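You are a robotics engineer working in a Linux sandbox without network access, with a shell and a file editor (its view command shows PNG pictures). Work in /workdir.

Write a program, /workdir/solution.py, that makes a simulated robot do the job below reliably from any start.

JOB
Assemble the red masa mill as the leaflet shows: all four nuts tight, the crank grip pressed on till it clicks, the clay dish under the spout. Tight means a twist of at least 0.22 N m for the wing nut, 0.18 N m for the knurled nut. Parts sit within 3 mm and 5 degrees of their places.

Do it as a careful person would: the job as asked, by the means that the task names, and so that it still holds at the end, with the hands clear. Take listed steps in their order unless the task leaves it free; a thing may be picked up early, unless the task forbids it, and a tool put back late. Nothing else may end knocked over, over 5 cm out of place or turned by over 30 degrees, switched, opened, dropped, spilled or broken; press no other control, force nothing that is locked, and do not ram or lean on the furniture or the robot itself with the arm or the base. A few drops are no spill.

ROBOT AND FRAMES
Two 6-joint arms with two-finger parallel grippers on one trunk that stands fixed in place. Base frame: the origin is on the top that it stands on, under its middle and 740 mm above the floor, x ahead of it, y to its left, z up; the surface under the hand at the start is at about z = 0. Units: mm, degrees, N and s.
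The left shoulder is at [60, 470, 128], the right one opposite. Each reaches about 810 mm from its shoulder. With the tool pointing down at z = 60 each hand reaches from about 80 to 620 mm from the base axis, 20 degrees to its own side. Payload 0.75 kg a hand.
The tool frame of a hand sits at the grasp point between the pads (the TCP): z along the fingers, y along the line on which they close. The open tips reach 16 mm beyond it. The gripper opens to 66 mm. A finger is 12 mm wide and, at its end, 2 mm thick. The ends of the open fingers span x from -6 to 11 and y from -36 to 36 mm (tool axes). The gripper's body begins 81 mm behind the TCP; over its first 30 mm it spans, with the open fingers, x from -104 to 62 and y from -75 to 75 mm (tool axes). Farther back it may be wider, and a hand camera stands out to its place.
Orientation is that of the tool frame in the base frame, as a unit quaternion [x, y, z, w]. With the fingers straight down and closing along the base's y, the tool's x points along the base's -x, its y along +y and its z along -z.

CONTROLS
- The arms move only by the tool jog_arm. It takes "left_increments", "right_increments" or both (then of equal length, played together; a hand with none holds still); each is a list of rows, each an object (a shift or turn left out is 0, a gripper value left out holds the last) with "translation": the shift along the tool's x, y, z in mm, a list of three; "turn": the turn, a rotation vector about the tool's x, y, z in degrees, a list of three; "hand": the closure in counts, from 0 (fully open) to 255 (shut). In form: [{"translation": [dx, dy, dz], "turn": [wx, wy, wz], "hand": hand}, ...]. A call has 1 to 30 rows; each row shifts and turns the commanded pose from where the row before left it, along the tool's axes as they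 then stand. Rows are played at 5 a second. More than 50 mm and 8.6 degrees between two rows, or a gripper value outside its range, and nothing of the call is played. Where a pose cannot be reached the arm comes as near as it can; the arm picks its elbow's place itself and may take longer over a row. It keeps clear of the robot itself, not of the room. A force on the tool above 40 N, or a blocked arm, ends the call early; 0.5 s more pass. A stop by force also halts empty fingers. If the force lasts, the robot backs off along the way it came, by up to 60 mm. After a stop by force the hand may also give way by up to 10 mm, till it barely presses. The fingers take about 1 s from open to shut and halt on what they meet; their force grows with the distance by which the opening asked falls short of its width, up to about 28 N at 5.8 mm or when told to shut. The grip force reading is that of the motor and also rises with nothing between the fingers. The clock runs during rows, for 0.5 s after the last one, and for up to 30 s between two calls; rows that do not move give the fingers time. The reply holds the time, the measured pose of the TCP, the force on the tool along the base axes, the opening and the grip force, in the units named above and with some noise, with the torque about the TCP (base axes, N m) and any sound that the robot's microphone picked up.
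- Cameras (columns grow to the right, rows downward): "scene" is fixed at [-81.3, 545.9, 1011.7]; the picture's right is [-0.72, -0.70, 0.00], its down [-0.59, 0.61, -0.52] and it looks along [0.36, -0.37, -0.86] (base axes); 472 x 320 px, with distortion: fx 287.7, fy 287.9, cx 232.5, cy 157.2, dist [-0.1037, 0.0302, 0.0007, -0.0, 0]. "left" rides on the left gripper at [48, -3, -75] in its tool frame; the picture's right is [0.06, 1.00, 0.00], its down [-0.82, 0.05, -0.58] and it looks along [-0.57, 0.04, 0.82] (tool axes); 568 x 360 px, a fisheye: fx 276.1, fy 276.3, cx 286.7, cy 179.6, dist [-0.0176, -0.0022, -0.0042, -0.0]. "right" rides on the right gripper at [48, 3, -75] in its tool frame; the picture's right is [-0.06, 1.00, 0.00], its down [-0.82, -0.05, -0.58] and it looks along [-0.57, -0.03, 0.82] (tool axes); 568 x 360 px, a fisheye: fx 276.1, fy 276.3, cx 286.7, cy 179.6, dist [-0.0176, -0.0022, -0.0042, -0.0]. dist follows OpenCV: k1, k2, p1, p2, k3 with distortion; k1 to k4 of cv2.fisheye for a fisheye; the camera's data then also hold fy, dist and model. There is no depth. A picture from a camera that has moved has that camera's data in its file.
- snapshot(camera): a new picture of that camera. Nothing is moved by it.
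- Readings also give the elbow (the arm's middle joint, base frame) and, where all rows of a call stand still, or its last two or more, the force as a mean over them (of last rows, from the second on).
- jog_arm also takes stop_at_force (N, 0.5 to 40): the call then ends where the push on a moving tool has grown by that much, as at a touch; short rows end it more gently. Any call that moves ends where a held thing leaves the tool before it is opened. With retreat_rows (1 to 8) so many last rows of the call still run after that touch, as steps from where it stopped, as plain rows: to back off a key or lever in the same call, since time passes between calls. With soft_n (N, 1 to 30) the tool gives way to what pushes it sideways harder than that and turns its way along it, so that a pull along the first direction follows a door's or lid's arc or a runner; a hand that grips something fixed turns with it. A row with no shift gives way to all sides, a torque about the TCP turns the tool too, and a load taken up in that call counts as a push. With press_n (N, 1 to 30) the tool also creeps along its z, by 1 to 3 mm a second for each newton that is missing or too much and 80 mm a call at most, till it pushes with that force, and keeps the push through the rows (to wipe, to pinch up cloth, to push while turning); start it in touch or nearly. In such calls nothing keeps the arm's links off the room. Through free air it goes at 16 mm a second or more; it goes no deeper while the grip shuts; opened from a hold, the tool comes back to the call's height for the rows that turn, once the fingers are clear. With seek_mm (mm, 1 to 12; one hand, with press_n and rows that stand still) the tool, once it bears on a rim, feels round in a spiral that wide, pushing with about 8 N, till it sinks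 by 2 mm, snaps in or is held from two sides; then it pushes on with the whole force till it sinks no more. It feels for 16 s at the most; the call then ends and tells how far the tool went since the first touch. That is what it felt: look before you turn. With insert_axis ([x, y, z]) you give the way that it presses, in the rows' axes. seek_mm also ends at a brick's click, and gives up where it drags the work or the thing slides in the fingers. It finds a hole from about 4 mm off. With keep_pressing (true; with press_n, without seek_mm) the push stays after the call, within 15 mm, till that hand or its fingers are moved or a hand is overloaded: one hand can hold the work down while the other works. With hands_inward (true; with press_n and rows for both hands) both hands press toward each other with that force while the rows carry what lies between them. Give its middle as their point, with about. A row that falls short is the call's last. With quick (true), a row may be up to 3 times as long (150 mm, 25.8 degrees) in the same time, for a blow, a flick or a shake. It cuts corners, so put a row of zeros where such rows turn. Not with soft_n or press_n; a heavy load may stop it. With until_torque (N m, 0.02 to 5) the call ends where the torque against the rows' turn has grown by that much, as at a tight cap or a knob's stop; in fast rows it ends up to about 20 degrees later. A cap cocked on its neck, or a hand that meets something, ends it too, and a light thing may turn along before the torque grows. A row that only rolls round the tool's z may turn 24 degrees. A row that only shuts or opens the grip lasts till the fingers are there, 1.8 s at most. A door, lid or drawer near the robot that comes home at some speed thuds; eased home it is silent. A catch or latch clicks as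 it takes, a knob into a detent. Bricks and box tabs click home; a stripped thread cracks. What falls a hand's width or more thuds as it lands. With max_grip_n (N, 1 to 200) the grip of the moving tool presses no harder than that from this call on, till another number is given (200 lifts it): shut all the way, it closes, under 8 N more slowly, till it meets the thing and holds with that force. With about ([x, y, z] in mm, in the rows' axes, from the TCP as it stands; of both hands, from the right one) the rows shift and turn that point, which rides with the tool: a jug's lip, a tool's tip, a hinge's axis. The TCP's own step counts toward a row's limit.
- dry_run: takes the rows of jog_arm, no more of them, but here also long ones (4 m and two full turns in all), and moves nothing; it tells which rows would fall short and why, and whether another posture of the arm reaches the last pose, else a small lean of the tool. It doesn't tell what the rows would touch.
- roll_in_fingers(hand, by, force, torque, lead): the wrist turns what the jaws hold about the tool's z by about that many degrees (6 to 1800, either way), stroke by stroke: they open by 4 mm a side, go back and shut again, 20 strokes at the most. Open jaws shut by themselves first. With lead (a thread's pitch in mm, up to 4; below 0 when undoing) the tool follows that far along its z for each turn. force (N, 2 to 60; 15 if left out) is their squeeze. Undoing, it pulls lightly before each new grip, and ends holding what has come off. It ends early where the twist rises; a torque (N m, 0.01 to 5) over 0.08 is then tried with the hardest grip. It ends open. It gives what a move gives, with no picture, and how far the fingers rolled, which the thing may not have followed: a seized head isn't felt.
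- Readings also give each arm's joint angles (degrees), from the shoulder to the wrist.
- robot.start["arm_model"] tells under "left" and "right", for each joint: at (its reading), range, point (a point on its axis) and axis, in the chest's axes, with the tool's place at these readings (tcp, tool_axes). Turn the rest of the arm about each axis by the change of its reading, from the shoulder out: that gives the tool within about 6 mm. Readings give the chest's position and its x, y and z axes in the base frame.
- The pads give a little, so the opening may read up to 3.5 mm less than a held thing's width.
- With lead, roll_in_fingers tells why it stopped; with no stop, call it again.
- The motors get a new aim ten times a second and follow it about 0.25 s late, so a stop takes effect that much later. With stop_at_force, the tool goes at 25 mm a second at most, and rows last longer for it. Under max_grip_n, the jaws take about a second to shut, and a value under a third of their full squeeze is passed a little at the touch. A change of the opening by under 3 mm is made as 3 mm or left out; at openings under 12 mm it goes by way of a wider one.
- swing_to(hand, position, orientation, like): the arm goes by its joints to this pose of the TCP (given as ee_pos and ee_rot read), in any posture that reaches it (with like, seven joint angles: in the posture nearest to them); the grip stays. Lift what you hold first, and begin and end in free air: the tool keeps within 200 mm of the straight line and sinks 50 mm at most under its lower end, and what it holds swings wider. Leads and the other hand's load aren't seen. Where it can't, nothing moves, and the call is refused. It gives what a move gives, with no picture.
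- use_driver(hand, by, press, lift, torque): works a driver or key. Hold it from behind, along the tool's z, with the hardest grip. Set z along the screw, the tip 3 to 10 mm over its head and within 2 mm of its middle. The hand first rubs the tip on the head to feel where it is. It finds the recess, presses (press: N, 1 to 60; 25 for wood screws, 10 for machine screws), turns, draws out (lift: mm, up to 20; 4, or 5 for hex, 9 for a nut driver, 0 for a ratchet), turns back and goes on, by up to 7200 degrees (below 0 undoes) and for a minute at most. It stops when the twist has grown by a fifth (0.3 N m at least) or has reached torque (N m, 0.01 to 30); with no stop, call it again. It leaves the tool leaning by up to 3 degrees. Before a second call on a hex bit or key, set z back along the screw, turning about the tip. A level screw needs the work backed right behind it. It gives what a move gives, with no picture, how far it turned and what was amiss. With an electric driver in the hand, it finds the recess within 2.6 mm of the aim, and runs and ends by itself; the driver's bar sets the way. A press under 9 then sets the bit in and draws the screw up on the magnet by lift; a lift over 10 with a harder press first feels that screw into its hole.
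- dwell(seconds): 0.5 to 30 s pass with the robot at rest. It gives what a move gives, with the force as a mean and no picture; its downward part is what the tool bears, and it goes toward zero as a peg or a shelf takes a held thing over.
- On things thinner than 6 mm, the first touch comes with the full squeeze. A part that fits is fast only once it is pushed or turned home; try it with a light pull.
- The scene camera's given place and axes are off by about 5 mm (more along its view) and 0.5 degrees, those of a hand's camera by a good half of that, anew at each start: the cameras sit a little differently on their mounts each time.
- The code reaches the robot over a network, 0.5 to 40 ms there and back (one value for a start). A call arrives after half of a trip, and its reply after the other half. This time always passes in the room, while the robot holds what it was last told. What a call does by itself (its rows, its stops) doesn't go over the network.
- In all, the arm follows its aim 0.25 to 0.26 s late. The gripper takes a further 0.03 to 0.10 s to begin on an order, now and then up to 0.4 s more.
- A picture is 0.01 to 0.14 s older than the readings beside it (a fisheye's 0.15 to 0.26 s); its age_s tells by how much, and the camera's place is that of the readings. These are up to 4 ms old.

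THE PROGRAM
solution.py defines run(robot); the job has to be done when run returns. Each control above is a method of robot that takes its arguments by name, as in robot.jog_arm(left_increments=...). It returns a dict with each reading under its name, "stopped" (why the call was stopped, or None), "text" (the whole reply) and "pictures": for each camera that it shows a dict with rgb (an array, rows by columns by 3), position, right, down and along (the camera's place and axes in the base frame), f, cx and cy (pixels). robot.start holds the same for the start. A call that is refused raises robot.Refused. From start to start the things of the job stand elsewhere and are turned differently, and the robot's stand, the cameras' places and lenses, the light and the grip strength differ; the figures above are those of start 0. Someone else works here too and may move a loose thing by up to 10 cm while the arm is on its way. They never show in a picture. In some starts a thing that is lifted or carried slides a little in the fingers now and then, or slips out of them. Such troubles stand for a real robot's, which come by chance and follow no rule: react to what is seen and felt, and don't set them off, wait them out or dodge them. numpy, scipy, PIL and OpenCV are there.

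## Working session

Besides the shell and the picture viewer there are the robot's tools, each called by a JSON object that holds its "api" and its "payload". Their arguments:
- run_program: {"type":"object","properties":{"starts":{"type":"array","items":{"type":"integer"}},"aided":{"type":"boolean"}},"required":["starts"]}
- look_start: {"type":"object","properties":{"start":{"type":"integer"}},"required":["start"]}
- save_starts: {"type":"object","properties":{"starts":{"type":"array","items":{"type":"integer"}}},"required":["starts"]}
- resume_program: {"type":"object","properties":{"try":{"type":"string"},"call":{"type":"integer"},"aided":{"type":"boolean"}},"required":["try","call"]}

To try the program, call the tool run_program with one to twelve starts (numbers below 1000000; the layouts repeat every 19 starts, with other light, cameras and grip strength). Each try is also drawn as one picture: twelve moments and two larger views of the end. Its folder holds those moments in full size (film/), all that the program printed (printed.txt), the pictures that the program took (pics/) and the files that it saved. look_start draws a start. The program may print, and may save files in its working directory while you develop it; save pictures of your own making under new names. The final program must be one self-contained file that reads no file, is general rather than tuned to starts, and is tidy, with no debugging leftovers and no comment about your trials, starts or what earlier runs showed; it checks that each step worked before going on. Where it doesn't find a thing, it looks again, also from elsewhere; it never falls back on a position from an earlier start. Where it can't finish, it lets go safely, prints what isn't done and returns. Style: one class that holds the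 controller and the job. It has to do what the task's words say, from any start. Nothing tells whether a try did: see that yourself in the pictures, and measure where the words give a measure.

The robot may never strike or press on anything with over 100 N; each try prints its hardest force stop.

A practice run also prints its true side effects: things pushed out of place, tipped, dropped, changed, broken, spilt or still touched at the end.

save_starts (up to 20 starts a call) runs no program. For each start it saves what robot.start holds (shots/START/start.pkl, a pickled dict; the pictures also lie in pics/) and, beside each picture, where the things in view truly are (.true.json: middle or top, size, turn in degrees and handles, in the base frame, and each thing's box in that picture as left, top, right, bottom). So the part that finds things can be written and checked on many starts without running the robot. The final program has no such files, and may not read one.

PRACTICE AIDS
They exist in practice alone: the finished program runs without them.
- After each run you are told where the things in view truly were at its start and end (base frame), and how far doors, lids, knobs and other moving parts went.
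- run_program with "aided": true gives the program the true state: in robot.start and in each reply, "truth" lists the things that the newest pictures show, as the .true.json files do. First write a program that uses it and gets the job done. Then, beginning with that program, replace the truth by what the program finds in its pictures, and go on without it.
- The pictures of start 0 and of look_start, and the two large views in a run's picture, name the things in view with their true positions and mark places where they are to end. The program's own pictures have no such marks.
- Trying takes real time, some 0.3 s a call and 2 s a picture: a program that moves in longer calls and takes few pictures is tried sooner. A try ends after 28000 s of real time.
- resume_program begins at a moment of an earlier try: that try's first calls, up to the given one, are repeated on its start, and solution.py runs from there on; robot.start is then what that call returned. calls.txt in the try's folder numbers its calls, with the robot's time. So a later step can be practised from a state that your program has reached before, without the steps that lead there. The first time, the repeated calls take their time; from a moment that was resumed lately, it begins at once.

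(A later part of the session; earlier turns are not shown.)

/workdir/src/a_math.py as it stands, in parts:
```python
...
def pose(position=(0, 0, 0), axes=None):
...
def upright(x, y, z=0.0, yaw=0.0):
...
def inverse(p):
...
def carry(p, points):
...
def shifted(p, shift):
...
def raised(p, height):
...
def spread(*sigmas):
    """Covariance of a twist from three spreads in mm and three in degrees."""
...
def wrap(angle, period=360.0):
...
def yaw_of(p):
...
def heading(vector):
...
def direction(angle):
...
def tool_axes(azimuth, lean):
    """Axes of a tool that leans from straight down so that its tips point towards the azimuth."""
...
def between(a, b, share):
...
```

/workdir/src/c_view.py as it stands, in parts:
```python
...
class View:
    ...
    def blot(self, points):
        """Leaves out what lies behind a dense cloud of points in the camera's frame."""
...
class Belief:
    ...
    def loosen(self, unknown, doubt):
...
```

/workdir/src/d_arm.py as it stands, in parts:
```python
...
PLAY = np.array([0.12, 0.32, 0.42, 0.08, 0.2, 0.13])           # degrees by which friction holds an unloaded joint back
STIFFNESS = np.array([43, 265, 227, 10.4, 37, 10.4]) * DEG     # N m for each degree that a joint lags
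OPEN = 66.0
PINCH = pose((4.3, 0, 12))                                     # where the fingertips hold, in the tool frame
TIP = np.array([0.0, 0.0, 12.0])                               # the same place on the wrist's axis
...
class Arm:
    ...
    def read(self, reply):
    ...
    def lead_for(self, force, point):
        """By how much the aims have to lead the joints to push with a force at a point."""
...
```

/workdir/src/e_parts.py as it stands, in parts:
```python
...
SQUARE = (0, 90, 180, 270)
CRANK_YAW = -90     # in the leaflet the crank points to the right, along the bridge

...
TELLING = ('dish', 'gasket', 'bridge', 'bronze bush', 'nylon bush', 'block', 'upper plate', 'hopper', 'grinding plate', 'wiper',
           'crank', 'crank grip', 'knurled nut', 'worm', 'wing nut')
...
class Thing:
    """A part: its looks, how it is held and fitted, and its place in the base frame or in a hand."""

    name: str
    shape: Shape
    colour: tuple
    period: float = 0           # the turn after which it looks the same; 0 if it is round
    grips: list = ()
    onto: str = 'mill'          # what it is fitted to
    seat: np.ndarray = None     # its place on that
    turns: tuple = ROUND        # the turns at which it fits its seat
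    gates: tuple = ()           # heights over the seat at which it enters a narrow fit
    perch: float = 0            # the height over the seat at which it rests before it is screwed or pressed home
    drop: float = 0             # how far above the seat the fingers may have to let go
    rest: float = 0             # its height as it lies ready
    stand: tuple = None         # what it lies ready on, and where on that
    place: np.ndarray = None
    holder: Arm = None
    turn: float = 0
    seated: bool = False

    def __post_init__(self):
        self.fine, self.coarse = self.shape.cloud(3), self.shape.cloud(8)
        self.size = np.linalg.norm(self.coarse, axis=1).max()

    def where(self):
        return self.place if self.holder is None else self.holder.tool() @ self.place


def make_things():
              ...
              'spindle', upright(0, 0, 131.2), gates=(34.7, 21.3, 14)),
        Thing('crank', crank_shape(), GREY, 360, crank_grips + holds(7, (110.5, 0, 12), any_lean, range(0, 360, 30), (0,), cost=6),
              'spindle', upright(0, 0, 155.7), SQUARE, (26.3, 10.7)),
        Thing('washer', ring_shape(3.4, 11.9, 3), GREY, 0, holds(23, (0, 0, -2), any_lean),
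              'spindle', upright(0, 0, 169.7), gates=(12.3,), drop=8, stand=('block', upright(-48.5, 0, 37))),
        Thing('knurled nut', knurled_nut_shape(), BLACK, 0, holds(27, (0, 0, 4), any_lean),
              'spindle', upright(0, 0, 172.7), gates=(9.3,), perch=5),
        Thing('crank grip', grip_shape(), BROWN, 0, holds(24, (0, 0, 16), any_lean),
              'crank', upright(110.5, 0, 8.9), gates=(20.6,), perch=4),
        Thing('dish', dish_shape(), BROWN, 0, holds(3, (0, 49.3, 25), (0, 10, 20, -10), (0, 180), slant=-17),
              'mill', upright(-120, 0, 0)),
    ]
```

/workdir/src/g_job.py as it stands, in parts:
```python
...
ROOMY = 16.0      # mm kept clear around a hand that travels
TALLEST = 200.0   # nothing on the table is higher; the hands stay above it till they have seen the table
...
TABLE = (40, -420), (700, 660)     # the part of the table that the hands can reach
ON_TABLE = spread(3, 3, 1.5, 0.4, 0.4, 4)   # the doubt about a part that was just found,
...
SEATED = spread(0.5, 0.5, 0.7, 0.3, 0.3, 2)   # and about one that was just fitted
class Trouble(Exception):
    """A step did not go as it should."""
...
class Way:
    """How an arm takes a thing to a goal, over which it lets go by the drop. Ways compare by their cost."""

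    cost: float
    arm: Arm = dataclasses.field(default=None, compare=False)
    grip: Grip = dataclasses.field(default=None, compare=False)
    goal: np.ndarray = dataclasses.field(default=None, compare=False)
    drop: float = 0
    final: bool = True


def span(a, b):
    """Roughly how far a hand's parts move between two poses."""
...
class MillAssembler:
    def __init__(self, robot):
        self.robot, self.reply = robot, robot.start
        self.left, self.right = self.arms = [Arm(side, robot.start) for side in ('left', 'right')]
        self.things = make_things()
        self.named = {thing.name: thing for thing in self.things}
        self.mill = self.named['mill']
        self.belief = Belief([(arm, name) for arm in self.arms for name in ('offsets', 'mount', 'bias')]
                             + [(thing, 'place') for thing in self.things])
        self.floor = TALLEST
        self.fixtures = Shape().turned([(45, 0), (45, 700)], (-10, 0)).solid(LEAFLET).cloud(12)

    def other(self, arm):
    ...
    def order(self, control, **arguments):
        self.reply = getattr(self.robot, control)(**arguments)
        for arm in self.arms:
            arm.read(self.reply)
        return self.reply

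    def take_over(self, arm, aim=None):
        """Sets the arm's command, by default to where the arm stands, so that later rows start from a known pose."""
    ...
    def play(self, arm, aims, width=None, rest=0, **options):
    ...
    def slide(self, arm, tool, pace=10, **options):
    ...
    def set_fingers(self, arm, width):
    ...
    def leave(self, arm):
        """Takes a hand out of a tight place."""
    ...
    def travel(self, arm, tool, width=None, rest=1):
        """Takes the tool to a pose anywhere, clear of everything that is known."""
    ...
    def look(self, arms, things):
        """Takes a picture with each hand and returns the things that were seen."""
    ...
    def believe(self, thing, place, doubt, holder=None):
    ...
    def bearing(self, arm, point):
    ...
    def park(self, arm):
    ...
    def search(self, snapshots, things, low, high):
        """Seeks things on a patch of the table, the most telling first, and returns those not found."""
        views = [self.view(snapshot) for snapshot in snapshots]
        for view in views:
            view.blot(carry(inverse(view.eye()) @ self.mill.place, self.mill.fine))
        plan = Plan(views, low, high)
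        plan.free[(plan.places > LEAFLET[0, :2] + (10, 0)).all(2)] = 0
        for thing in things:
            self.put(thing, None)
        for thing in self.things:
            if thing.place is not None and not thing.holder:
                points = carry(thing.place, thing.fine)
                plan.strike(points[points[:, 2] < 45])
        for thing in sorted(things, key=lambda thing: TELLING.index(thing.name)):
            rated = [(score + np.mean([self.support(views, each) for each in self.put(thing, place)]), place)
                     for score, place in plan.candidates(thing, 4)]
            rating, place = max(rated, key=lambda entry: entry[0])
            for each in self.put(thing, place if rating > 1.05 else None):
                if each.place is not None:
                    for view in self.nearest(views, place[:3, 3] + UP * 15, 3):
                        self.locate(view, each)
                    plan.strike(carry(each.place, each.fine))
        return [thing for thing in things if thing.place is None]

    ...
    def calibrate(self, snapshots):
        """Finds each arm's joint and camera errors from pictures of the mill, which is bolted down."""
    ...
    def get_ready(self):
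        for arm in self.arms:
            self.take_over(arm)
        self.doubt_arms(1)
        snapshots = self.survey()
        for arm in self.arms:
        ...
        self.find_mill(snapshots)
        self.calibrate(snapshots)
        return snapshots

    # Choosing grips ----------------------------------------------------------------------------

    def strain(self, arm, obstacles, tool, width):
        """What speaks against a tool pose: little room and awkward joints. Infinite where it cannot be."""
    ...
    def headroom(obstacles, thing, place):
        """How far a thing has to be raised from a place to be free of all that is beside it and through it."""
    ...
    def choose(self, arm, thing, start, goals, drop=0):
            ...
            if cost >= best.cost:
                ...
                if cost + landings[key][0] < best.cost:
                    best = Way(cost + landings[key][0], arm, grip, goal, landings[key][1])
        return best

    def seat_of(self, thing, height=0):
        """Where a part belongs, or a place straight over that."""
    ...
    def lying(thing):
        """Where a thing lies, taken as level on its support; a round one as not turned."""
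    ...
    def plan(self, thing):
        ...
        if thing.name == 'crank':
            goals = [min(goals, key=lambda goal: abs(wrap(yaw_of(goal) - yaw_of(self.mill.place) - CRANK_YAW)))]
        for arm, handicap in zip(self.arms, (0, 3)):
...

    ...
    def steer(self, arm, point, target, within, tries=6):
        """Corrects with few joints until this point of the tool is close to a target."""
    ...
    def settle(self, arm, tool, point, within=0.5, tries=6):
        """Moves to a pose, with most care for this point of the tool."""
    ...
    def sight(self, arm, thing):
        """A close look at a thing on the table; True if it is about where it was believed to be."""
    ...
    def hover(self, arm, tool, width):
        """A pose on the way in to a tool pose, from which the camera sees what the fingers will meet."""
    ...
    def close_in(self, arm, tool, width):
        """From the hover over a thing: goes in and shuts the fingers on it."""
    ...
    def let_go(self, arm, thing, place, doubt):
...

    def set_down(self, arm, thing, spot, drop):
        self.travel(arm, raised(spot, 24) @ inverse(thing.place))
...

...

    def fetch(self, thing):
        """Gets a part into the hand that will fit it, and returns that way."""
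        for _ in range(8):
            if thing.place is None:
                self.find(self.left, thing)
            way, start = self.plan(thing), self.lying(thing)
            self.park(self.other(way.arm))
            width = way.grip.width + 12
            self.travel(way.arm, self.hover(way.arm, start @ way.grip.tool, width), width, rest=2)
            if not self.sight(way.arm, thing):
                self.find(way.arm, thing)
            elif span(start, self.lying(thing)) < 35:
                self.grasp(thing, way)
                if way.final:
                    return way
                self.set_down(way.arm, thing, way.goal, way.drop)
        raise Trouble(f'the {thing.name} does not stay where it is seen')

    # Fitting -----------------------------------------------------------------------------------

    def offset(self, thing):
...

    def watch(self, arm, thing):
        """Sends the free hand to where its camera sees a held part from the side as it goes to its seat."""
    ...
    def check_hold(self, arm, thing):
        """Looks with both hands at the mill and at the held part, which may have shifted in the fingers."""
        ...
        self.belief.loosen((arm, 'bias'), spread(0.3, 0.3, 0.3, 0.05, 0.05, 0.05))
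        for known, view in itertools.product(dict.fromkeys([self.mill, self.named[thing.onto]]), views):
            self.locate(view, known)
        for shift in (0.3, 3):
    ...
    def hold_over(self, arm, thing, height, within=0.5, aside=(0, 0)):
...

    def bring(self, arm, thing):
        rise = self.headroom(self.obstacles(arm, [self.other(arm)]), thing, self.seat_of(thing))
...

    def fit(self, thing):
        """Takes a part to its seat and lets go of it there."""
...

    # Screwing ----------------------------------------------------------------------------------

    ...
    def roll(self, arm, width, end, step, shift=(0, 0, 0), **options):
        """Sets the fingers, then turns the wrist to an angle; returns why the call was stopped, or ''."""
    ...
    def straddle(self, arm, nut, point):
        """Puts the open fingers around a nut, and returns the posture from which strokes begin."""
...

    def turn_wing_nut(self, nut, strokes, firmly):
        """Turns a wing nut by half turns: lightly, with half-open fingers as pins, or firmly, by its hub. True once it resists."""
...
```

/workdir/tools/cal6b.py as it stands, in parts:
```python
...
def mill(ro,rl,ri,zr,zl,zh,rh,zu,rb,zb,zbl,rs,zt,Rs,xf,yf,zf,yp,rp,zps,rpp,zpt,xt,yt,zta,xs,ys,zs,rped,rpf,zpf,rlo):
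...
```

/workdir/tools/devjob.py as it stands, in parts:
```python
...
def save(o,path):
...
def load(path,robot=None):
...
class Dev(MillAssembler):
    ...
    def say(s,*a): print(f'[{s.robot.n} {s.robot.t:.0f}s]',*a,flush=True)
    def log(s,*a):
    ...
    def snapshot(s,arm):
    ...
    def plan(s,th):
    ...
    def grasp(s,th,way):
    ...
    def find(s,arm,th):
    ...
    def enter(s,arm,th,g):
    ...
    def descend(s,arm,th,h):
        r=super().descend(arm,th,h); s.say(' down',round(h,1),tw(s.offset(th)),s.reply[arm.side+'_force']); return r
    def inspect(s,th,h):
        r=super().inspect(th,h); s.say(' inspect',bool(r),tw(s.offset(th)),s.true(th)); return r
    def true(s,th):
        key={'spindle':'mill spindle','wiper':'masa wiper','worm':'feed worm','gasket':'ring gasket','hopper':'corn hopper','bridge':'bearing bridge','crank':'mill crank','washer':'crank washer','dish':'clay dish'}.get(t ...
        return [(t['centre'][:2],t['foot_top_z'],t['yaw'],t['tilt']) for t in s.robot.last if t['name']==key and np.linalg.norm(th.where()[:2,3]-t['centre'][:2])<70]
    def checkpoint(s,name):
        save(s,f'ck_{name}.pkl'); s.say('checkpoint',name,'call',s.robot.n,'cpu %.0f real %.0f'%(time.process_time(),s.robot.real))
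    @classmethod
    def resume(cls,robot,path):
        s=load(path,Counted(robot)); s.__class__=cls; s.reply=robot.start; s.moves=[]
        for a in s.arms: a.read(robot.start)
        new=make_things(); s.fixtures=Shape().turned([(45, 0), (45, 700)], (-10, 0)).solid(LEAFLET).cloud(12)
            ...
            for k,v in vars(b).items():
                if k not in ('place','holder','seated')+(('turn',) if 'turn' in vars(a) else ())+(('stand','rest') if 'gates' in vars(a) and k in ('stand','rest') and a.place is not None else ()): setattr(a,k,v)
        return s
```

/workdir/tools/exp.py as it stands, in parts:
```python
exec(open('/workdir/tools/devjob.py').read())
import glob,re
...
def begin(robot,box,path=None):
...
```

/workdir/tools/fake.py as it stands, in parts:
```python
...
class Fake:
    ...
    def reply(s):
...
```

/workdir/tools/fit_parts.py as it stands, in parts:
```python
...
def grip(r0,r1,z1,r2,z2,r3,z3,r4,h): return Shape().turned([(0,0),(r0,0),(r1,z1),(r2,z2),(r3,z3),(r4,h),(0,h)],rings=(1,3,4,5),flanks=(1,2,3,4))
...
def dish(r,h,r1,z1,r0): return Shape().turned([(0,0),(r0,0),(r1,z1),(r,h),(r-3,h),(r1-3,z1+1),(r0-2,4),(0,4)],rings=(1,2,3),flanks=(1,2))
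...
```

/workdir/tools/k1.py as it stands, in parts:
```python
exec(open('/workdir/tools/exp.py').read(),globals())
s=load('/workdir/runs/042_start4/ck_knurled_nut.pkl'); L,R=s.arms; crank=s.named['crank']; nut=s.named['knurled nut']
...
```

{"api": "resume_program", "payload": {"try": "045_start4", "call": 1211, "aided": true}}

```text
start 4: the program ran to its end; ended at 1784 s after 25 calls; force stops 0; side effects: mill grip is still touched; picture: runs/046_start4/film.png
truly, at the start (base frame, mm): bronze bush middle [342.0, -54.0, 11.0], turned -79.0 degrees; mill spindle middle [166.0, -300.0, 98.0], turned -64.0 degrees; masa wiper middle [247.0, 170.0, 9.0], turned -13.0 degrees; grinding plate middle [284.0, 328.0, 12.0], turned -93.0 degrees; corn hopper middle [456.0, 579.0, 35.0], turned -81.0 degrees; feed worm middle [304.0, -121.0, 17.0], turned -96.0 degrees; ring gasket middle [243.0, 505.0, 16.0], turned -89.0 degrees; upper plate middle [452.0, 352.0, 15.0], turned -90.0 degrees; bearing bridge middle [616.0, -201.0, 7.0], turned -98.0 degrees; nylon bush middle [363.0, -104.0, 12.0], turned -92.0 degrees; mill crank middle [490.0, -90.0, 15.0], turned -96.0 degrees; crank washer middle [144.0, -256.0, 39.0], turned -64.0 degrees; clay dish middle [340.0, -288.0, 19.0], turned -94.0 degrees; wing nut middle [187.0, -24.0, 10.0], turned -51.0 degrees; wing nut middle [130.0, -29.0, 10.0], turned -34.0 degrees; wing nut middle [226.0, -111.0, 10.0], turned -18.0 degrees
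truly, at the end (base frame, mm): mill spindle middle [395.0, 89.0, 140.0], turned 79.0 degrees; grinding plate middle [395.0, 90.0, 93.0], turned 168.0 degrees; corn hopper middle [394.0, 90.0, 139.0], turned 161.0 degrees; feed worm middle [395.0, 90.0, 122.0], turned -101.0 degrees; upper plate middle [389.0, 79.0, 109.0], turned 149.0 degrees; bearing bridge middle [395.0, 90.0, 187.0], turned -90.0 degrees; nylon bush middle [395.0, 89.0, 192.0], turned -126.0 degrees; mill crank middle [390.0, 33.0, 217.0], turned -96.0 degrees; crank washer middle [395.0, 87.0, 220.0], turned 85.0 degrees; clay dish middle [340.0, -288.0, 19.0], turned -94.0 degrees; wing nut middle [351.0, 165.0, 113.0], turned -164.0 degrees; wing nut middle [351.0, 15.0, 113.0], turned 95.0 degrees; wing nut middle [482.0, 90.0, 113.0], turned -161.0 degrees; knurled nut middle [395.0, 87.0, 230.0], turned -124.0 degrees; crank grip middle [384.0, -23.0, 228.0], turned -139.0 degrees; spindle block middle [156.0, -279.0, 19.0], turned -64.0 degrees
.0])]
2 [ 0.4 -2.2  9.1] [-4.43  1.21 -0.58] lag [-0.36  2.17 -0.07  0.05  1.34 -0.08] tau [-0.53  5.15  3.97 -0.16  1.46 -0.  ] [([390.0, 33.0, 218.0], -96.0, 2, [200.0, 235.0]), ([384.0, -22.0, 231.0], -139.0, 2, [209.0, 252.0])]
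3 [-2.9  1.8  9.4] [-4.78  1.86 -1.32] lag [-0.51  2.54  0.78  0.05  0.68 -0.04] tau [-0.87  6.09  3.59 -0.26  0.63  0.01] [([390.0, 33.0, 217.0], -96.0, 2, [200.0, 235.0]), ([384.0, -22.0, 230.0], -140.0, 2, [209.0, 252.0])]
[16 1779s] SOUND jog_arm heard: snap ['heard']
4 [-0.4 -5.6 16.4] [-4.95  1.1  -2.34] lag [-0.56  3.23  0.9  -0.38  0.91 -0.04] tau [-1.97  8.88  6.88 -0.6   2.43 -0.01] [([390.0, 33.0, 217.0], -96.0, 2, [200.0, 235.0]), ([384.0, -22.0, 229.0], -140.0, 1, [208.0, 251.0])]
5 [-3.6 -1.4 16.6] [-4.92  0.9  -2.83] lag [-0.81  3.88  1.14 -0.25  1.05 -0.17] tau [-2.22 10.04  6.72 -0.68  1.84  0.01] [([390.0, 33.0, 217.0], -96.0, 2, [199.0, 235.0]), ([384.0, -22.0, 229.0], -140.0, 1, [207.0, 250.0])]
6 [-0.9 -7.5 27.3] [-4.33  0.46 -3.14] lag [-0.93  4.58  1.28 -0.42  1.47 -0.14] tau [-2.81 15.06 11.31 -0.84  3.78 -0.  ] [([390.0, 33.0, 217.0], -96.0, 3, [199.0, 235.0]), ([384.0, -23.0, 228.0], -139.0, 2, [207.0, 250.0])]
7 [-0.5 -9.2 30.4] [-4.09  0.17 -3.71] lag [-1.08  5.27  1.38 -0.57  1.95 -0.11] tau [-3.2  16.77 12.82 -0.98  4.5   0.03] [([390.0, 33.0, 217.0], -96.0, 3, [198.0, 235.0]), ([384.0, -23.0, 228.0], -139.0, 2, [207.0, 250.0])]
8 [  0.6 -11.1  34.3] [-4.22  0.05 -4.11] lag [-1.29  5.95  1.53 -0.57  2.38 -0.22] tau [-3.27 18.71 14.55 -1.1   5.25 -0.02] [([390.0, 33.0, 217.0], -96.0, 3, [198.0, 235.0]), ([384.0, -23.0, 228.0], -139.0, 2, [206.0, 250.0])]
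time_s: 1784.1
left_ee_pos: [380.2, -19.3, 270.1]
left_ee_rot: [0.388, 0.88, -0.148, 0.229]
left_force: [0.6, -11.1, 34.3]
left_mean force: [-0.94, -9.67, 32.8]
left_wrist_torque: [-0.04, 0.03, -0.01]
left_width: 0.0
left_grasp_force: 24.6
left_joint angles: [56.8, 26.9, 0.0, 49.4, -0.1, 72.2, 9.3]
left_elbow: [163.0, 312.2, 369.1]
right_ee_pos: [360.1, -105.0, 304.6]
right_ee_rot: [-0.568, 0.726, 0.25, 0.296]
right_force: [-0.8, -0.9, -0.5]
right_mean force: [-0.7, -0.78, 0.04]
right_wrist_torque: [-0.03, 0.04, 0.0]
right_width: 66.1
right_grasp_force: 0.0
right_joint angles: [39.7, -1.3, 0.0, 88.4, 31.6, 58.5, -44.9]
right_elbow: [100.9, -436.1, 429.1]
left joints allow a turn about the tool's z of: [180.0, -160.0]
chest position: [-0.0, -0.2, 127.9]
chest axes: [[1.0, 0.0, 0.0004], [0.0, 1.0, 0.0], [-0.0004, 0.0, 1.0]]
head pan, tilt: [8.7, 57.5]
```

```bash
cd /workdir; head -5 runs/046_start4/printed.txt | cut -c1-260; grep -rn "heard" runs/*/log.txt runs/*/printed.txt | cut -c1-200 | head; python3 tools/mont.py v/a.png 2 1.2 $(ls runs/046_start4/film/*|tail -2); ls runs/046_start4/film
```

```text
[5 1772s] checkpoint over_top call 5 cpu 1 real 10
[([392.0, 34.0, 219.0], -94.0, 1, [203.0, 234.0]), ([388.0, -22.0, 233.0], -138.0, 1, [212.0, 254.0])]
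0 [ 1.  -1.3  2.8] [-1.53  0.86  1.72] lag [-0.03  0.49  0.3   0.08  0.41  0.06] tau [ 0.08  1.54  1.41  0.06  0.72 -0.  ] [([391.0, 34.0, 218.0], -94.0, 1, [202.0, 234.0]), ([387.0, -21.0, 233.0], -139.0, 1, [212.0, 254.0])]
1 [ 2.9 -6.2 11.5] [-3.99  1.08 -0.37] lag [-0.13  1.41 -0.19 -0.13  1.11  0.18] tau [-0.58  5.63  5.14 -0.07  2.28  0.04] [([390.0, 33.0, 218.0], -96.0, 2, [200.0, 235.0]), ([384.0, -22.0, 231.0], -139.0, 1, [210.0, 252.0])]
2 [ 0.4 -2.2  9.1] [-4.43  1.21 -0.58] lag [-0.36  2.17 -0.07  0.05  1.34 -0.08] tau [-0.53  5.15  3.97 -0.16  1.46 -0.  ] [([390.0, 33.0, 218.0], -96.0, 2, [200.0, 235.0]), ([384.0, -22.0, 231.0], -139.0, 2, [209.0, 252.0])]
runs/046_start4/printed.txt:7:[16 1779s] SOUND jog_arm heard: snap ['heard']
00_1757s.png
01_1757s.png
02_1757s.png
03_1757s.png
04_1757s.png
05_1757s.png
06_1784s.png
07_1784s.png
08_1784s.png
09_1784s.png
10_1784s.png
11_1784s.png
```

```bash
cd /workdir; python3 -c "
import cv2; i=cv2.imread('runs/046_start4/film.png'); print(i.shape); h=i.shape[0]; cv2.imwrite('v/a.png',i[int(h*0.52):])"
```

```text
(1000, 1280, 3)
```

View /workdir/v/a.png

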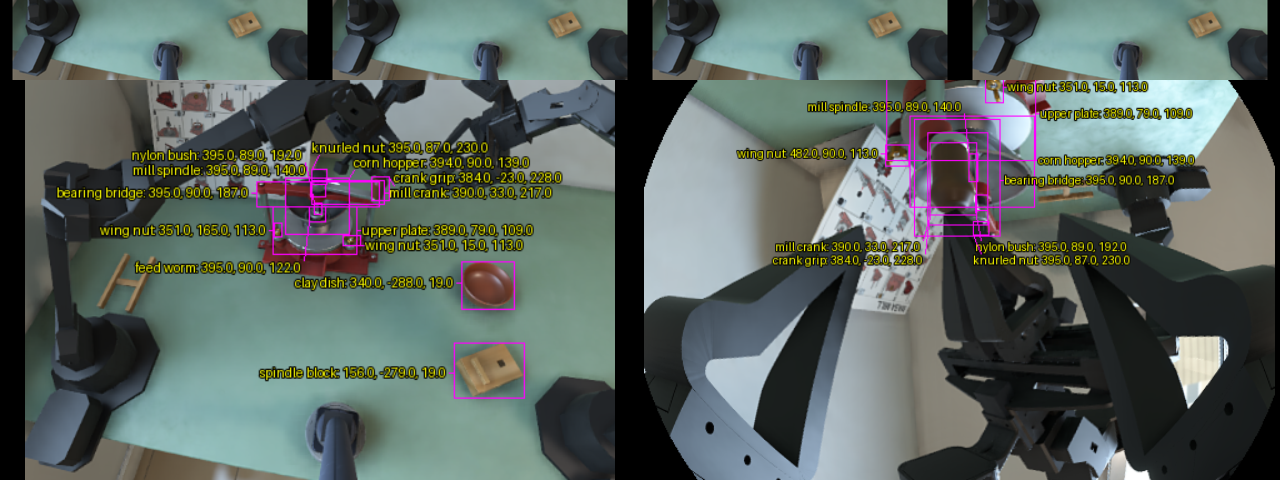

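```bash
cd /workdir; python3 - <<'E'
p='src/d_arm.py'; s=open(p).read()
s=s.replace("STIFFNESS = np.array([43, 265, 227, 10.4, 37, 10.4]) * DEG     # N m for each degree that a joint lags","STIFFNESS = np.array([2.9, 3.6, 6.0, 1.5, 2.5, 0.28])          # N m for each degree that a joint lags")
open(p,'w').write(s)
p='src/e_parts.py'; s=open(p).read()
s=s.replace("'crank', upright(110.5, 0, 8.9), gates=(20.6,), perch=4),","'crank', upright(110.5, 0, 8.9), gates=(20.6,)),")
s=s.replace("CRANK_YAW = -90     # in the leaflet the crank points to the right, along the bridge","CRANK_PLACE = upright(0, 0, 204.7, -90)     # in the leaflet the crank points to the right, along the bridge\nPEG = np.array([110.5, 0, 21])              # the middle of the crank's peg")
s=s.replace("    holder: Arm = None\n","    holder: Arm = None\n    way: 'Way' = None           # how it is being brought to its seat\n")
open(p,'w').write(s)
p='src/g_job.py'; s=open(p).read()
s=s.replace("abs(wrap(yaw_of(goal) - yaw_of(self.mill.place) - CRANK_YAW))","abs(yaw_of(inverse(self.mill.place @ CRANK_PLACE) @ goal))")
s=s.replace("""    final: bool = True

""","""    final: bool = True
    start: np.ndarray = dataclasses.field(default=None, compare=False)

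""")
s=s.replace("best = Way(cost + landings[key][0], arm, grip, goal, landings[key][1])","best = Way(cost + landings[key][0], arm, grip, goal, landings[key][1], start=start)")
s=s.replace("""        self.floor = TALLEST
""","""        self.floor, self.heard = TALLEST, ''
""")
s=s.replace("""        for arm in self.arms:
            arm.read(self.reply)
        return self.reply
""","""        self.heard += str(self.reply.get('heard', ''))
        for arm in self.arms:
            arm.read(self.reply)
        return self.reply
""")
s=s.replace("""        for view in views:
            view.blot(carry(inverse(view.eye()) @ self.mill.place, self.mill.fine))
""","""        for view, thing in itertools.product(views, self.things):
            if thing is self.mill or thing.seated:
                view.blot(carry(inverse(view.eye()) @ thing.place, thing.fine))
""")
s=s.replace("""        self.calibrate(snapshots)
        return snapshots
""","""        self.calibrate(snapshots)
        self.search(snapshots, [thing for thing in self.things if thing.name in TELLING], *TABLE)
        self.floor = 0
""")
# fetch
a=s.index("    def fetch(self"); b=s.index("    # Fitting ---")
s=s[:a]+'''    def fetch(self, thing):
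        """Gets a part into the hand that will fit it."""
        for _ in range(8):
            if thing.holder:
                if thing.way.final:
                    return thing.holder
                self.set_down(thing.holder, thing, thing.way.goal)
            if thing.place is None:
                self.find(self.left, thing)
            way = thing.way = self.plan(thing)
            self.park(self.other(way.arm))
            width = way.grip.width + 12
            self.travel(way.arm, self.hover(way.arm, way.start @ way.grip.tool, width), width, rest=2)
            if not self.sight(way.arm, thing):
                self.find(way.arm, thing)
            elif span(way.start, self.lying(thing)) < 35:
                self.grasp(thing, way)
        raise Trouble(f'the {thing.name} does not stay where it is seen')

'''+s[b:]
s=s.replace("def set_down(self, arm, thing, spot, drop):","def set_down(self, arm, thing, spot):")
s=s.replace("""        for known, view in itertools.product(dict.fromkeys([self.mill, self.named[thing.onto]]), views):
""","""        if thing.onto != 'mill':
            self.belief.loosen((self.named[thing.onto], 'place'), spread(0.1, 0.1, 0.1, 0.15, 0.15, 1))
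        for known, view in itertools.product(dict.fromkeys([self.mill, self.named[thing.onto]]), views):
""")
a=s.index("    def fit(self"); b=s.index("    # Screwing ---")
s=s[:a]+'''    def release(self, arm, thing):
        """Lowers a part the rest of its way, lets go of it and looks how it sits."""
        self.descend(arm, thing, thing.way.drop or thing.perch - 2)
        self.let_go(arm, thing, self.seat_of(thing, thing.perch), SEATED)
        self.leave(arm)
        self.inspect(thing, thing.perch)
        thing.seated = True

    def fit(self, thing):
        """Takes a part to its seat from above."""
        arm = self.fetch(thing)
        rise = self.headroom(self.obstacles(arm, [self.other(arm)]), thing, self.seat_of(thing))
        self.bring(arm, thing, self.seat_of(thing, rise))
        for gate in thing.gates:
            self.enter(arm, thing, gate)
        if thing.onto == 'crank':
            self.descend(arm, thing, 4)
            self.swing_crank(arm)
        self.release(arm, thing)

    def place_dish(self, dish):
        """Takes the dish in under the spout from the front, just clear of the table."""
        arm, front = self.fetch(dish), -self.mill.place[:3, 0]
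        self.bring(arm, dish, shifted(self.seat_of(dish, ROOMY + 4), 70 * front))
        for distance in (50, 0):
            self.settle(arm, shifted(self.seat_of(dish, 5), distance * front) @ inverse(dish.place), dish.place[:3, 3], 1.5)
        self.check_hold(arm, dish)
        self.hold_over(arm, dish, 4)
        self.release(arm, dish)

'''+s[b:]
a=s.index("    def bring(self"); b=s.index("    def inspect")
s=s[:a]+'''    def bring(self, arm, thing, place):
        self.travel(arm, place @ inverse(thing.place))
        self.watch(self.other(arm), thing)
        self.check_hold(arm, thing)

'''+s[b:]
a=s.index("    def turn_wing_nut(self")
s=s[:a]+'''    def turn_wing_nut(self, nut, firmly):
        """Turns a wing nut by half turns: most of the way down, with half-open fingers as pins, or firmly, by its hub."""
        arm, point, twist = self.left, self.seat_of(nut, 11)[:3, 3], 0
        self.park(self.right)
        posture = self.straddle(arm, nut, point)
        width, step, torque, slack = (0, 10, 0.55, 5) if firmly else (18, 24, 0.25, 35)
        for _ in range(8 if firmly else round(2 * nut.perch) - 1):
            wings = heading(inverse(arm.tool(posture))[:3, :3] @ nut.place[:3, 0])
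            self.roll(arm, 42, posture[5] - max(wrap(wings - 80, 180) + 80, 0), 24, 0.6 * (point - carry(arm.tool(), TIP)))
            if firmly:
                self.set_fingers(arm, 22)
                self.steer(arm, TIP + (2.5, 0, 0), point - 4 * UP, 0.8)
            twist = self.stroke(arm, width, posture[5] - 215, step, torque)
            nut.perch = max(nut.perch - 0.5, 0)
            nut.place = upright(*self.seat_of(nut, nut.perch)[:3, 3], heading(arm.tool()[:3, :3] @ direction(-slack - 40 * self.twist(arm))))
            if firmly or twist >= torque:
                self.take_over(arm)
            if twist >= torque:
                break
        self.set_fingers(arm, 42)
        self.leave(arm)
        if firmly and twist < torque:
            raise Trouble('a wing nut does not get tight')

    # The crank ---------------------------------------------------------------------------------

    def find_crank(self, arms):
        """Looks where the crank points, which a touch may have changed."""
        crank = self.named['crank']
        self.belief.loosen((crank, 'place'), spread(0.3, 0.3, 0.5, 1, 1, 4))
        if crank not in self.look(arms, [self.mill, crank]):
            raise Trouble('the crank is not in sight')

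    def swing_crank(self, arm):
        """With a hand on the peg, brings the crank level and into the leaflet's direction."""
        crank, goal, axes = self.named['crank'], self.mill.place @ CRANK_PLACE, arm.tool()[:3, :3]
        hold, level = carry(inverse(arm.tool()) @ crank.place, PEG), upright(*goal[:3, 3], yaw_of(crank.place))
        for share in np.linspace(0, 1, int(abs(yaw_of(inverse(level) @ goal)) // 8) + 2):
            self.slide(arm, pose(carry(between(level, goal, share), PEG), axes) @ pose(-hold), 6)
        self.steer(arm, hold, carry(goal, PEG), 1.5)
        self.believe(crank, goal, SEATED)

    def take_crank(self, arm):
        """Takes the crank's peg from the side."""
        crank, obstacles = self.named['crank'], self.obstacles(arm)
        tools = [pose(carry(crank.place, PEG), tool_axes(yaw_of(self.mill.place @ CRANK_PLACE) + turn, lean)) @ inverse(PINCH)
                 for turn in (0, -10, -20) for lean in (-55, -60)]
        tool = min(tools, key=lambda tool: self.strain(arm, obstacles, tool, 21))
        self.travel(arm, self.hover(arm, tool, 21), 21, rest=2)
        self.find_crank([arm])
        self.close_in(arm, pose(carry(crank.place, PEG), tool[:3, :3]) @ inverse(PINCH), 7)
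        self.swing_crank(arm)
        self.take_over(arm)

    def tighten_knurled_nut(self, nut):
        """The right hand keeps the spindle from turning, by the crank, while the left one screws the nut down."""
        arm, twists = self.left, [0, 0]
        self.park(arm)
        self.take_crank(self.right)
        posture = self.straddle(arm, nut, self.seat_of(nut, nut.perch + 7)[:3, 3])
        while min(twists[-2:]) < 0.27 and len(twists) < 22:
            point = self.seat_of(nut, nut.perch + 7)[:3, 3]
            self.roll(arm, 40, posture[5], 24, 0.6 * (point - carry(arm.tool(), TIP)))
            self.steer(arm, TIP + (2.5, 0, 0), point, 2)
            twists.append(self.stroke(arm, 0, posture[5] - 215, 16, 0.33))
            self.take_over(arm)
            nut.perch = max(nut.perch - 0.5, 0)
        self.believe(nut, self.seat_of(nut, nut.perch), SEATED)
        for each, width in ((arm, 40), (self.right, 21)):
            self.set_fingers(each, width)
            self.leave(each)
        if min(twists[-2:]) < 0.27:
            raise Trouble('the knurled nut does not get tight')
        self.find_crank(self.arms)

    def press_grip(self, grip):
        """Pushes on the crank grip with shut fingers, harder and harder, till it snaps on."""
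        corner, options = np.array([9.0, 0, 16]), []
        for arm, lean in itertools.product(self.arms, range(10, 46, 5)):
            top = carry(grip.place, (0, 0, 42))
            tool = pose(top, tool_axes(self.bearing(arm, top), lean)) @ pose(-corner)
            options.append((lean / 10 + self.strain(arm, self.obstacles(arm, self.arms), raised(tool, 22), 0), arm, tool))
        _, arm, tool = min(options, key=lambda option: option[0])
        self.park(self.other(arm))
        self.travel(arm, raised(tool, 22), 0, rest=2)
        self.belief.loosen((grip, 'place'), spread(2, 2, 0.5, 0.5, 0.5, 0))
        self.look([arm], [self.mill, grip])
        self.settle(arm, pose(carry(grip.place, (0, 0, 45)), tool[:3, :3]) @ pose(-corner), corner, 1)
        self.take_over(arm)
        aims, top = [arm.aim], carry(self.mill.place @ CRANK_PLACE, PEG)
        while 'snap' not in self.heard and self.reply[arm.side + '_force'][2] < 32 and len(aims) < 12:
            at = carry(arm.tool(), corner)
            levers = arm.levers(arm.joints, at).T * (1, 1, 1, 0, 1, 0)
            aims.append(arm.aim + arm.lead_for(-4 * UP, at) + np.linalg.pinv(levers) @ np.clip((top - at) * (0.6, 0.6, 0), -2, 2))
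            self.play(arm, aims[-1:], rest=2)
        self.play(arm, aims[::-1])
        self.slide(arm, raised(arm.tool(), 22), 6)
        if 'snap' not in self.heard:
            raise Trouble('the crank grip does not click')

    # The job -----------------------------------------------------------------------------------

    def recover(self, put_back):
        """After trouble: learns whether a part is still held, and gets both hands out into the open."""
        for arm in self.arms:
            self.take_over(arm)
            thing = arm.load
            if thing and (arm.width < 0.5 or abs(arm.width - thing.way.grip.width) > 6):
                self.believe(thing, None, ON_TABLE)
            if not arm.load:
                self.set_fingers(arm, min(arm.width + 10, OPEN))
            self.leave(arm)
            if arm.load and put_back:
                self.set_down(arm, thing, thing.way.start)

    def persist(self, step):
        """Tries a step a few times; True once it has worked."""
        for attempt in range(5):
            try:
                if attempt:
                    self.recover(put_back=attempt % 2 == 0)
                step()
                return True
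            except (Trouble, self.robot.Refused) as trouble:
                print('Trouble:', trouble)
        return False

    def steps(self):
        """The job in the order of the leaflet."""
        nuts = [thing for thing in self.things if thing.name == 'wing nut']
        yield 'finding the mill and its parts', self.get_ready
        for thing in self.things[2:-1]:
            yield f'fitting the {thing.name}', functools.partial(self.fit, thing)
            if thing is nuts[-1]:
                # All three go most of the way down first, so that the plate stays level; then twice round.
                for firmly, nut in itertools.product((False, True, True), nuts):
                    yield 'tightening the wing nuts', functools.partial(self.turn_wing_nut, nut, firmly)
            elif thing.name == 'knurled nut':
                yield 'tightening the knurled nut', functools.partial(self.tighten_knurled_nut, thing)
            elif thing.name == 'crank grip':
                yield 'pressing the crank grip on', functools.partial(self.press_grip, thing)
        yield 'putting the dish under the spout', functools.partial(self.place_dish, self.things[-1])
        yield 'taking the hands away', lambda: [self.park(arm) for arm in self.arms]

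    def run(self):
        steps = list(self.steps())
        while steps and self.persist(steps[0][1]):
            steps.pop(0)
        if steps:
            self.persist(lambda: self.recover(put_back=True))
            print('Not done:', '; '.join(dict.fromkeys(title for title, _ in steps)))
        else:
            print('The mill is assembled.')
'''
open(p,'w').write(s)

p='tools/devjob.py'; s=open(p).read()
s=s.replace("    def checkpoint(s,name):","""    def persist(s,step):
        s.at=getattr(s,'at',0)
        if s.at: s.checkpoint('%02d'%s.at)
        ok=super().persist(step); s.at+=1; pickle.dump(s.moves,open('moves.pkl','wb')); return ok
    def recover(s,put_back):
        s.say(' RECOVER',put_back,[(a.width,a.load and a.load.name) for a in s.arms]); super().recover(put_back)
    def steps(s):
        return list(super().steps())[getattr(s,'at',0):getattr(s,'until',99)]
    def stroke(s,arm,width,*a):
        r=super().stroke(arm,width,*a); s.log('stroke',width,'T %.2f q6 %.0f w %.1f'%(r,arm.joints[5],arm.width),np.array(s.reply[arm.side+'_force']))
        if r>0.24: s.say(' twist %.2f'%r)
        return r
    def checkpoint(s,name):""")
s=s.replace("s.say('checkpoint',name,'call',s.robot.n,'cpu %.0f real %.0f'%(time.process_time(),s.robot.real))","s.say('ck',name,'call',s.robot.n+getattr(s,'base',0),'cpu %.0f real %.0f'%(time.process_time(),s.robot.real))")
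s=s.replace("s.reply=robot.start; s.moves=[]\n","s.reply=robot.start; s.moves=[]; s.heard=getattr(s,'heard',''); s.base=getattr(s,'absolute',0)\n")
s=s.replace("        save(s,f'ck_{name}.pkl');","        s.absolute=s.robot.n+getattr(s,'base',0); save(s,f'ck_{name}.pkl');")
s=s.replace("if k not in ('place','holder','seated')+","if k not in ('place','holder','seated')+(('way','perch') if 'way' in vars(a) else ())+")
open(p,'w').write(s)
E
cat > solution.py <<'E'
exec(open('/workdir/tools/exp.py').read(),globals())
@guard
def run(robot,box):
    s=begin(robot,box,'/workdir/runs/044_start4/ck_knurled_tight.pkl'); s.base=1181
    s.find_crank(s.arms)
    s.at=[t for t,_ in MillAssembler.steps(s)].index('fitting the crank grip')
    s.run()
    for t in s.robot.snapshot(camera='scene')['truth']: print(t['name'],t['centre'],t['yaw'],t['tilt'],t['foot_top_z'])
E
```

```text
(no output)
```

{"api": "resume_program", "payload": {"try": "044_start4", "call": 1181, "aided": true}}

```text
start 4: the program ran to its end; ended at 1867 s after 114 calls; force stops 0; side effects: none; picture: runs/047_start4/film.png
truly, at the start (base frame, mm): bronze bush middle [342.0, -54.0, 11.0], turned -79.0 degrees; mill spindle middle [166.0, -300.0, 98.0], turned -64.0 degrees; masa wiper middle [247.0, 170.0, 9.0], turned -13.0 degrees; grinding plate middle [284.0, 328.0, 12.0], turned -93.0 degrees; corn hopper middle [456.0, 579.0, 35.0], turned -81.0 degrees; feed worm middle [304.0, -121.0, 17.0], turned -96.0 degrees; ring gasket middle [243.0, 505.0, 16.0], turned -89.0 degrees; upper plate middle [452.0, 352.0, 15.0], turned -90.0 degrees; bearing bridge middle [616.0, -201.0, 7.0], turned -98.0 degrees; nylon bush middle [363.0, -104.0, 12.0], turned -92.0 degrees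; mill crank middle [490.0, -90.0, 15.0], turned -96.0 degrees; crank washer middle [144.0, -256.0, 39.0], turned -64.0 degrees; clay dish middle [340.0, -288.0, 19.0], turned -94.0 degrees; wing nut middle [187.0, -24.0, 10.0], turned -51.0 degrees; wing nut middle [130.0, -29.0, 10.0], turned -34.0 degrees; wing nut middle [226.0, -111.0, 10.0], turned -18.0 degrees
truly, at the end (base frame, mm): mill spindle middle [395.0, 90.0, 140.0], turned 83.0 degrees; grinding plate middle [395.0, 91.0, 93.0], turned 171.0 degrees; corn hopper middle [394.0, 90.0, 139.0], turned 161.0 degrees; feed worm middle [395.0, 90.0, 122.0], turned -97.0 degrees; upper plate middle [389.0, 79.0, 109.0], turned 149.0 degrees; bearing bridge middle [396.0, 90.0, 187.0], turned -90.0 degrees; nylon bush middle [396.0, 89.0, 192.0], turned -125.0 degrees; mill crank middle [394.0, 34.0, 218.0], turned -91.0 degrees; crank washer middle [395.0, 88.0, 220.0], turned 89.0 degrees; clay dish middle [339.0, -283.0, 19.0], turned -104.0 degrees; wing nut middle [351.0, 165.0, 113.0], turned -164.0 degrees; wing nut middle [351.0, 15.0, 113.0], turned 95.0 degrees; knurled nut middle [396.0, 88.0, 230.0], turned -121.0 degrees; crank grip middle [393.0, -22.0, 231.0], turned -143.0 degrees; spindle block middle [156.0, -279.0, 19.0], turned -64.0 degrees; gasket rest middle [243.0, 505.0, 7.0], turned -90.0 degrees
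[2 1730s] ck 27 call 1183 cpu 2 real 3
[2 1730s] crank grip [301.   4.] l 3.7 30@-15 -> 31@-49 drop 0.0 
[28 1768s]  gate 20.6 moves 9 [ 0.1 -0.1 16.3 -0.2 -0.3 -0.2]
[30 1770s]  down 4 [ 0.4 -0.5  8.7 -0.1 -0.4 -0.2] [-3.1, 3.1, -1.0]
[34 1774s]  down -2 [-1.  -1.8  0.  -0.3 -0.  -0.2] [-0.9, 1.0, 2.3]
[38 1777s]  inspect True [-0.3 -3.3 -0.7  0.5 -0.8  0. ] [([392.0, -21.0], [213.0, 255.0], -145.0, 0)]
[38 1777s] ck 28 call 1219 cpu 5 real 80
[54 1800s] SOUND jog_arm heard: snap ['heard']
[56 1803s] ck 29 call 1237 cpu 6 real 123
[56 1803s] dish [ 340. -285.] r 3.6 17@-90 -> 17@60 drop 0.0 
Trouble: the right arm cannot reach its goal
[67 1819s]  RECOVER False [(32.2, None), (4.5, 'dish')]
Trouble: the right arm cannot reach its goal
[70 1821s]  RECOVER True [(42.3, None), (4.5, 'dish')]
[78 1829s] dish [ 340. -285.] r 3.6 17@-90 -> 17@60 drop 0.0 
Trouble: the right arm cannot reach its goal
[85 1838s]  RECOVER False [(52.1, None), (4.2, 'dish')]
Trouble: the right arm cannot reach its goal
[88 1840s]  RECOVER True [(62.3, None), (4.2, 'dish')]
[96 1849s] dish [ 340. -285.] r 3.6 17@-90 -> 17@60 drop 0.0 
Trouble: the right arm cannot reach its goal
[105 1859s] ck 30 call 1286 cpu 10 real 208
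[105 1859s]  RECOVER True [(66.1, None), (3.1, 'dish')]
Not done: putting the dish under the spout; taking the hands away
mill spindle [395.0, 90.0, 140.0] 83.0 1 [49.0, 231.0]
grinding plate [395.0, 91.0, 93.0] 171.0 0 [81.0, 105.0]
corn hopper [394.0, 90.0, 139.0] 161.0 0 [104.0, 174.0]
feed worm [395.0, 90.0, 122.0] -97.0 0 [105.0, 139.0]
upper plate [389.0, 79.0, 109.0] 149.0 0 [94.0, 124.0]
bearing bridge [396.0, 90.0, 187.0] -90.0 0 [180.0, 194.0]
nylon bush [396.0, 89.0, 192.0] -125.0 0 [180.0, 204.0]
mill crank [394.0, 34.0, 218.0] -91.0 1 [202.0, 234.0]
crank washer [395.0, 88.0, 220.0] 89.0 1 [218.0, 221.0]
clay dish [339.0, -283.0, 19.0] -104.0 0 [0.0, 39.0]
wing nut [351.0, 165.0, 113.0] -164.0 0 [104.0, 123.0]
wing nut [351.0, 15.0, 113.0] 95.0 0 [104.0, 123.0]
knurled nut [396.0, 88.0, 230.0] -121.0 1 [221.0, 238.0]
crank grip [393.0, -22.0, 231.0] -143.0 1 [210.0, 253.0]
spindle block [156.0, -279.0, 19.0] -64.0 0 [0.0, 37.0]
gasket rest [243.0, 505.0, 7.0] -90.0 0 [0.0, 14.0]
```

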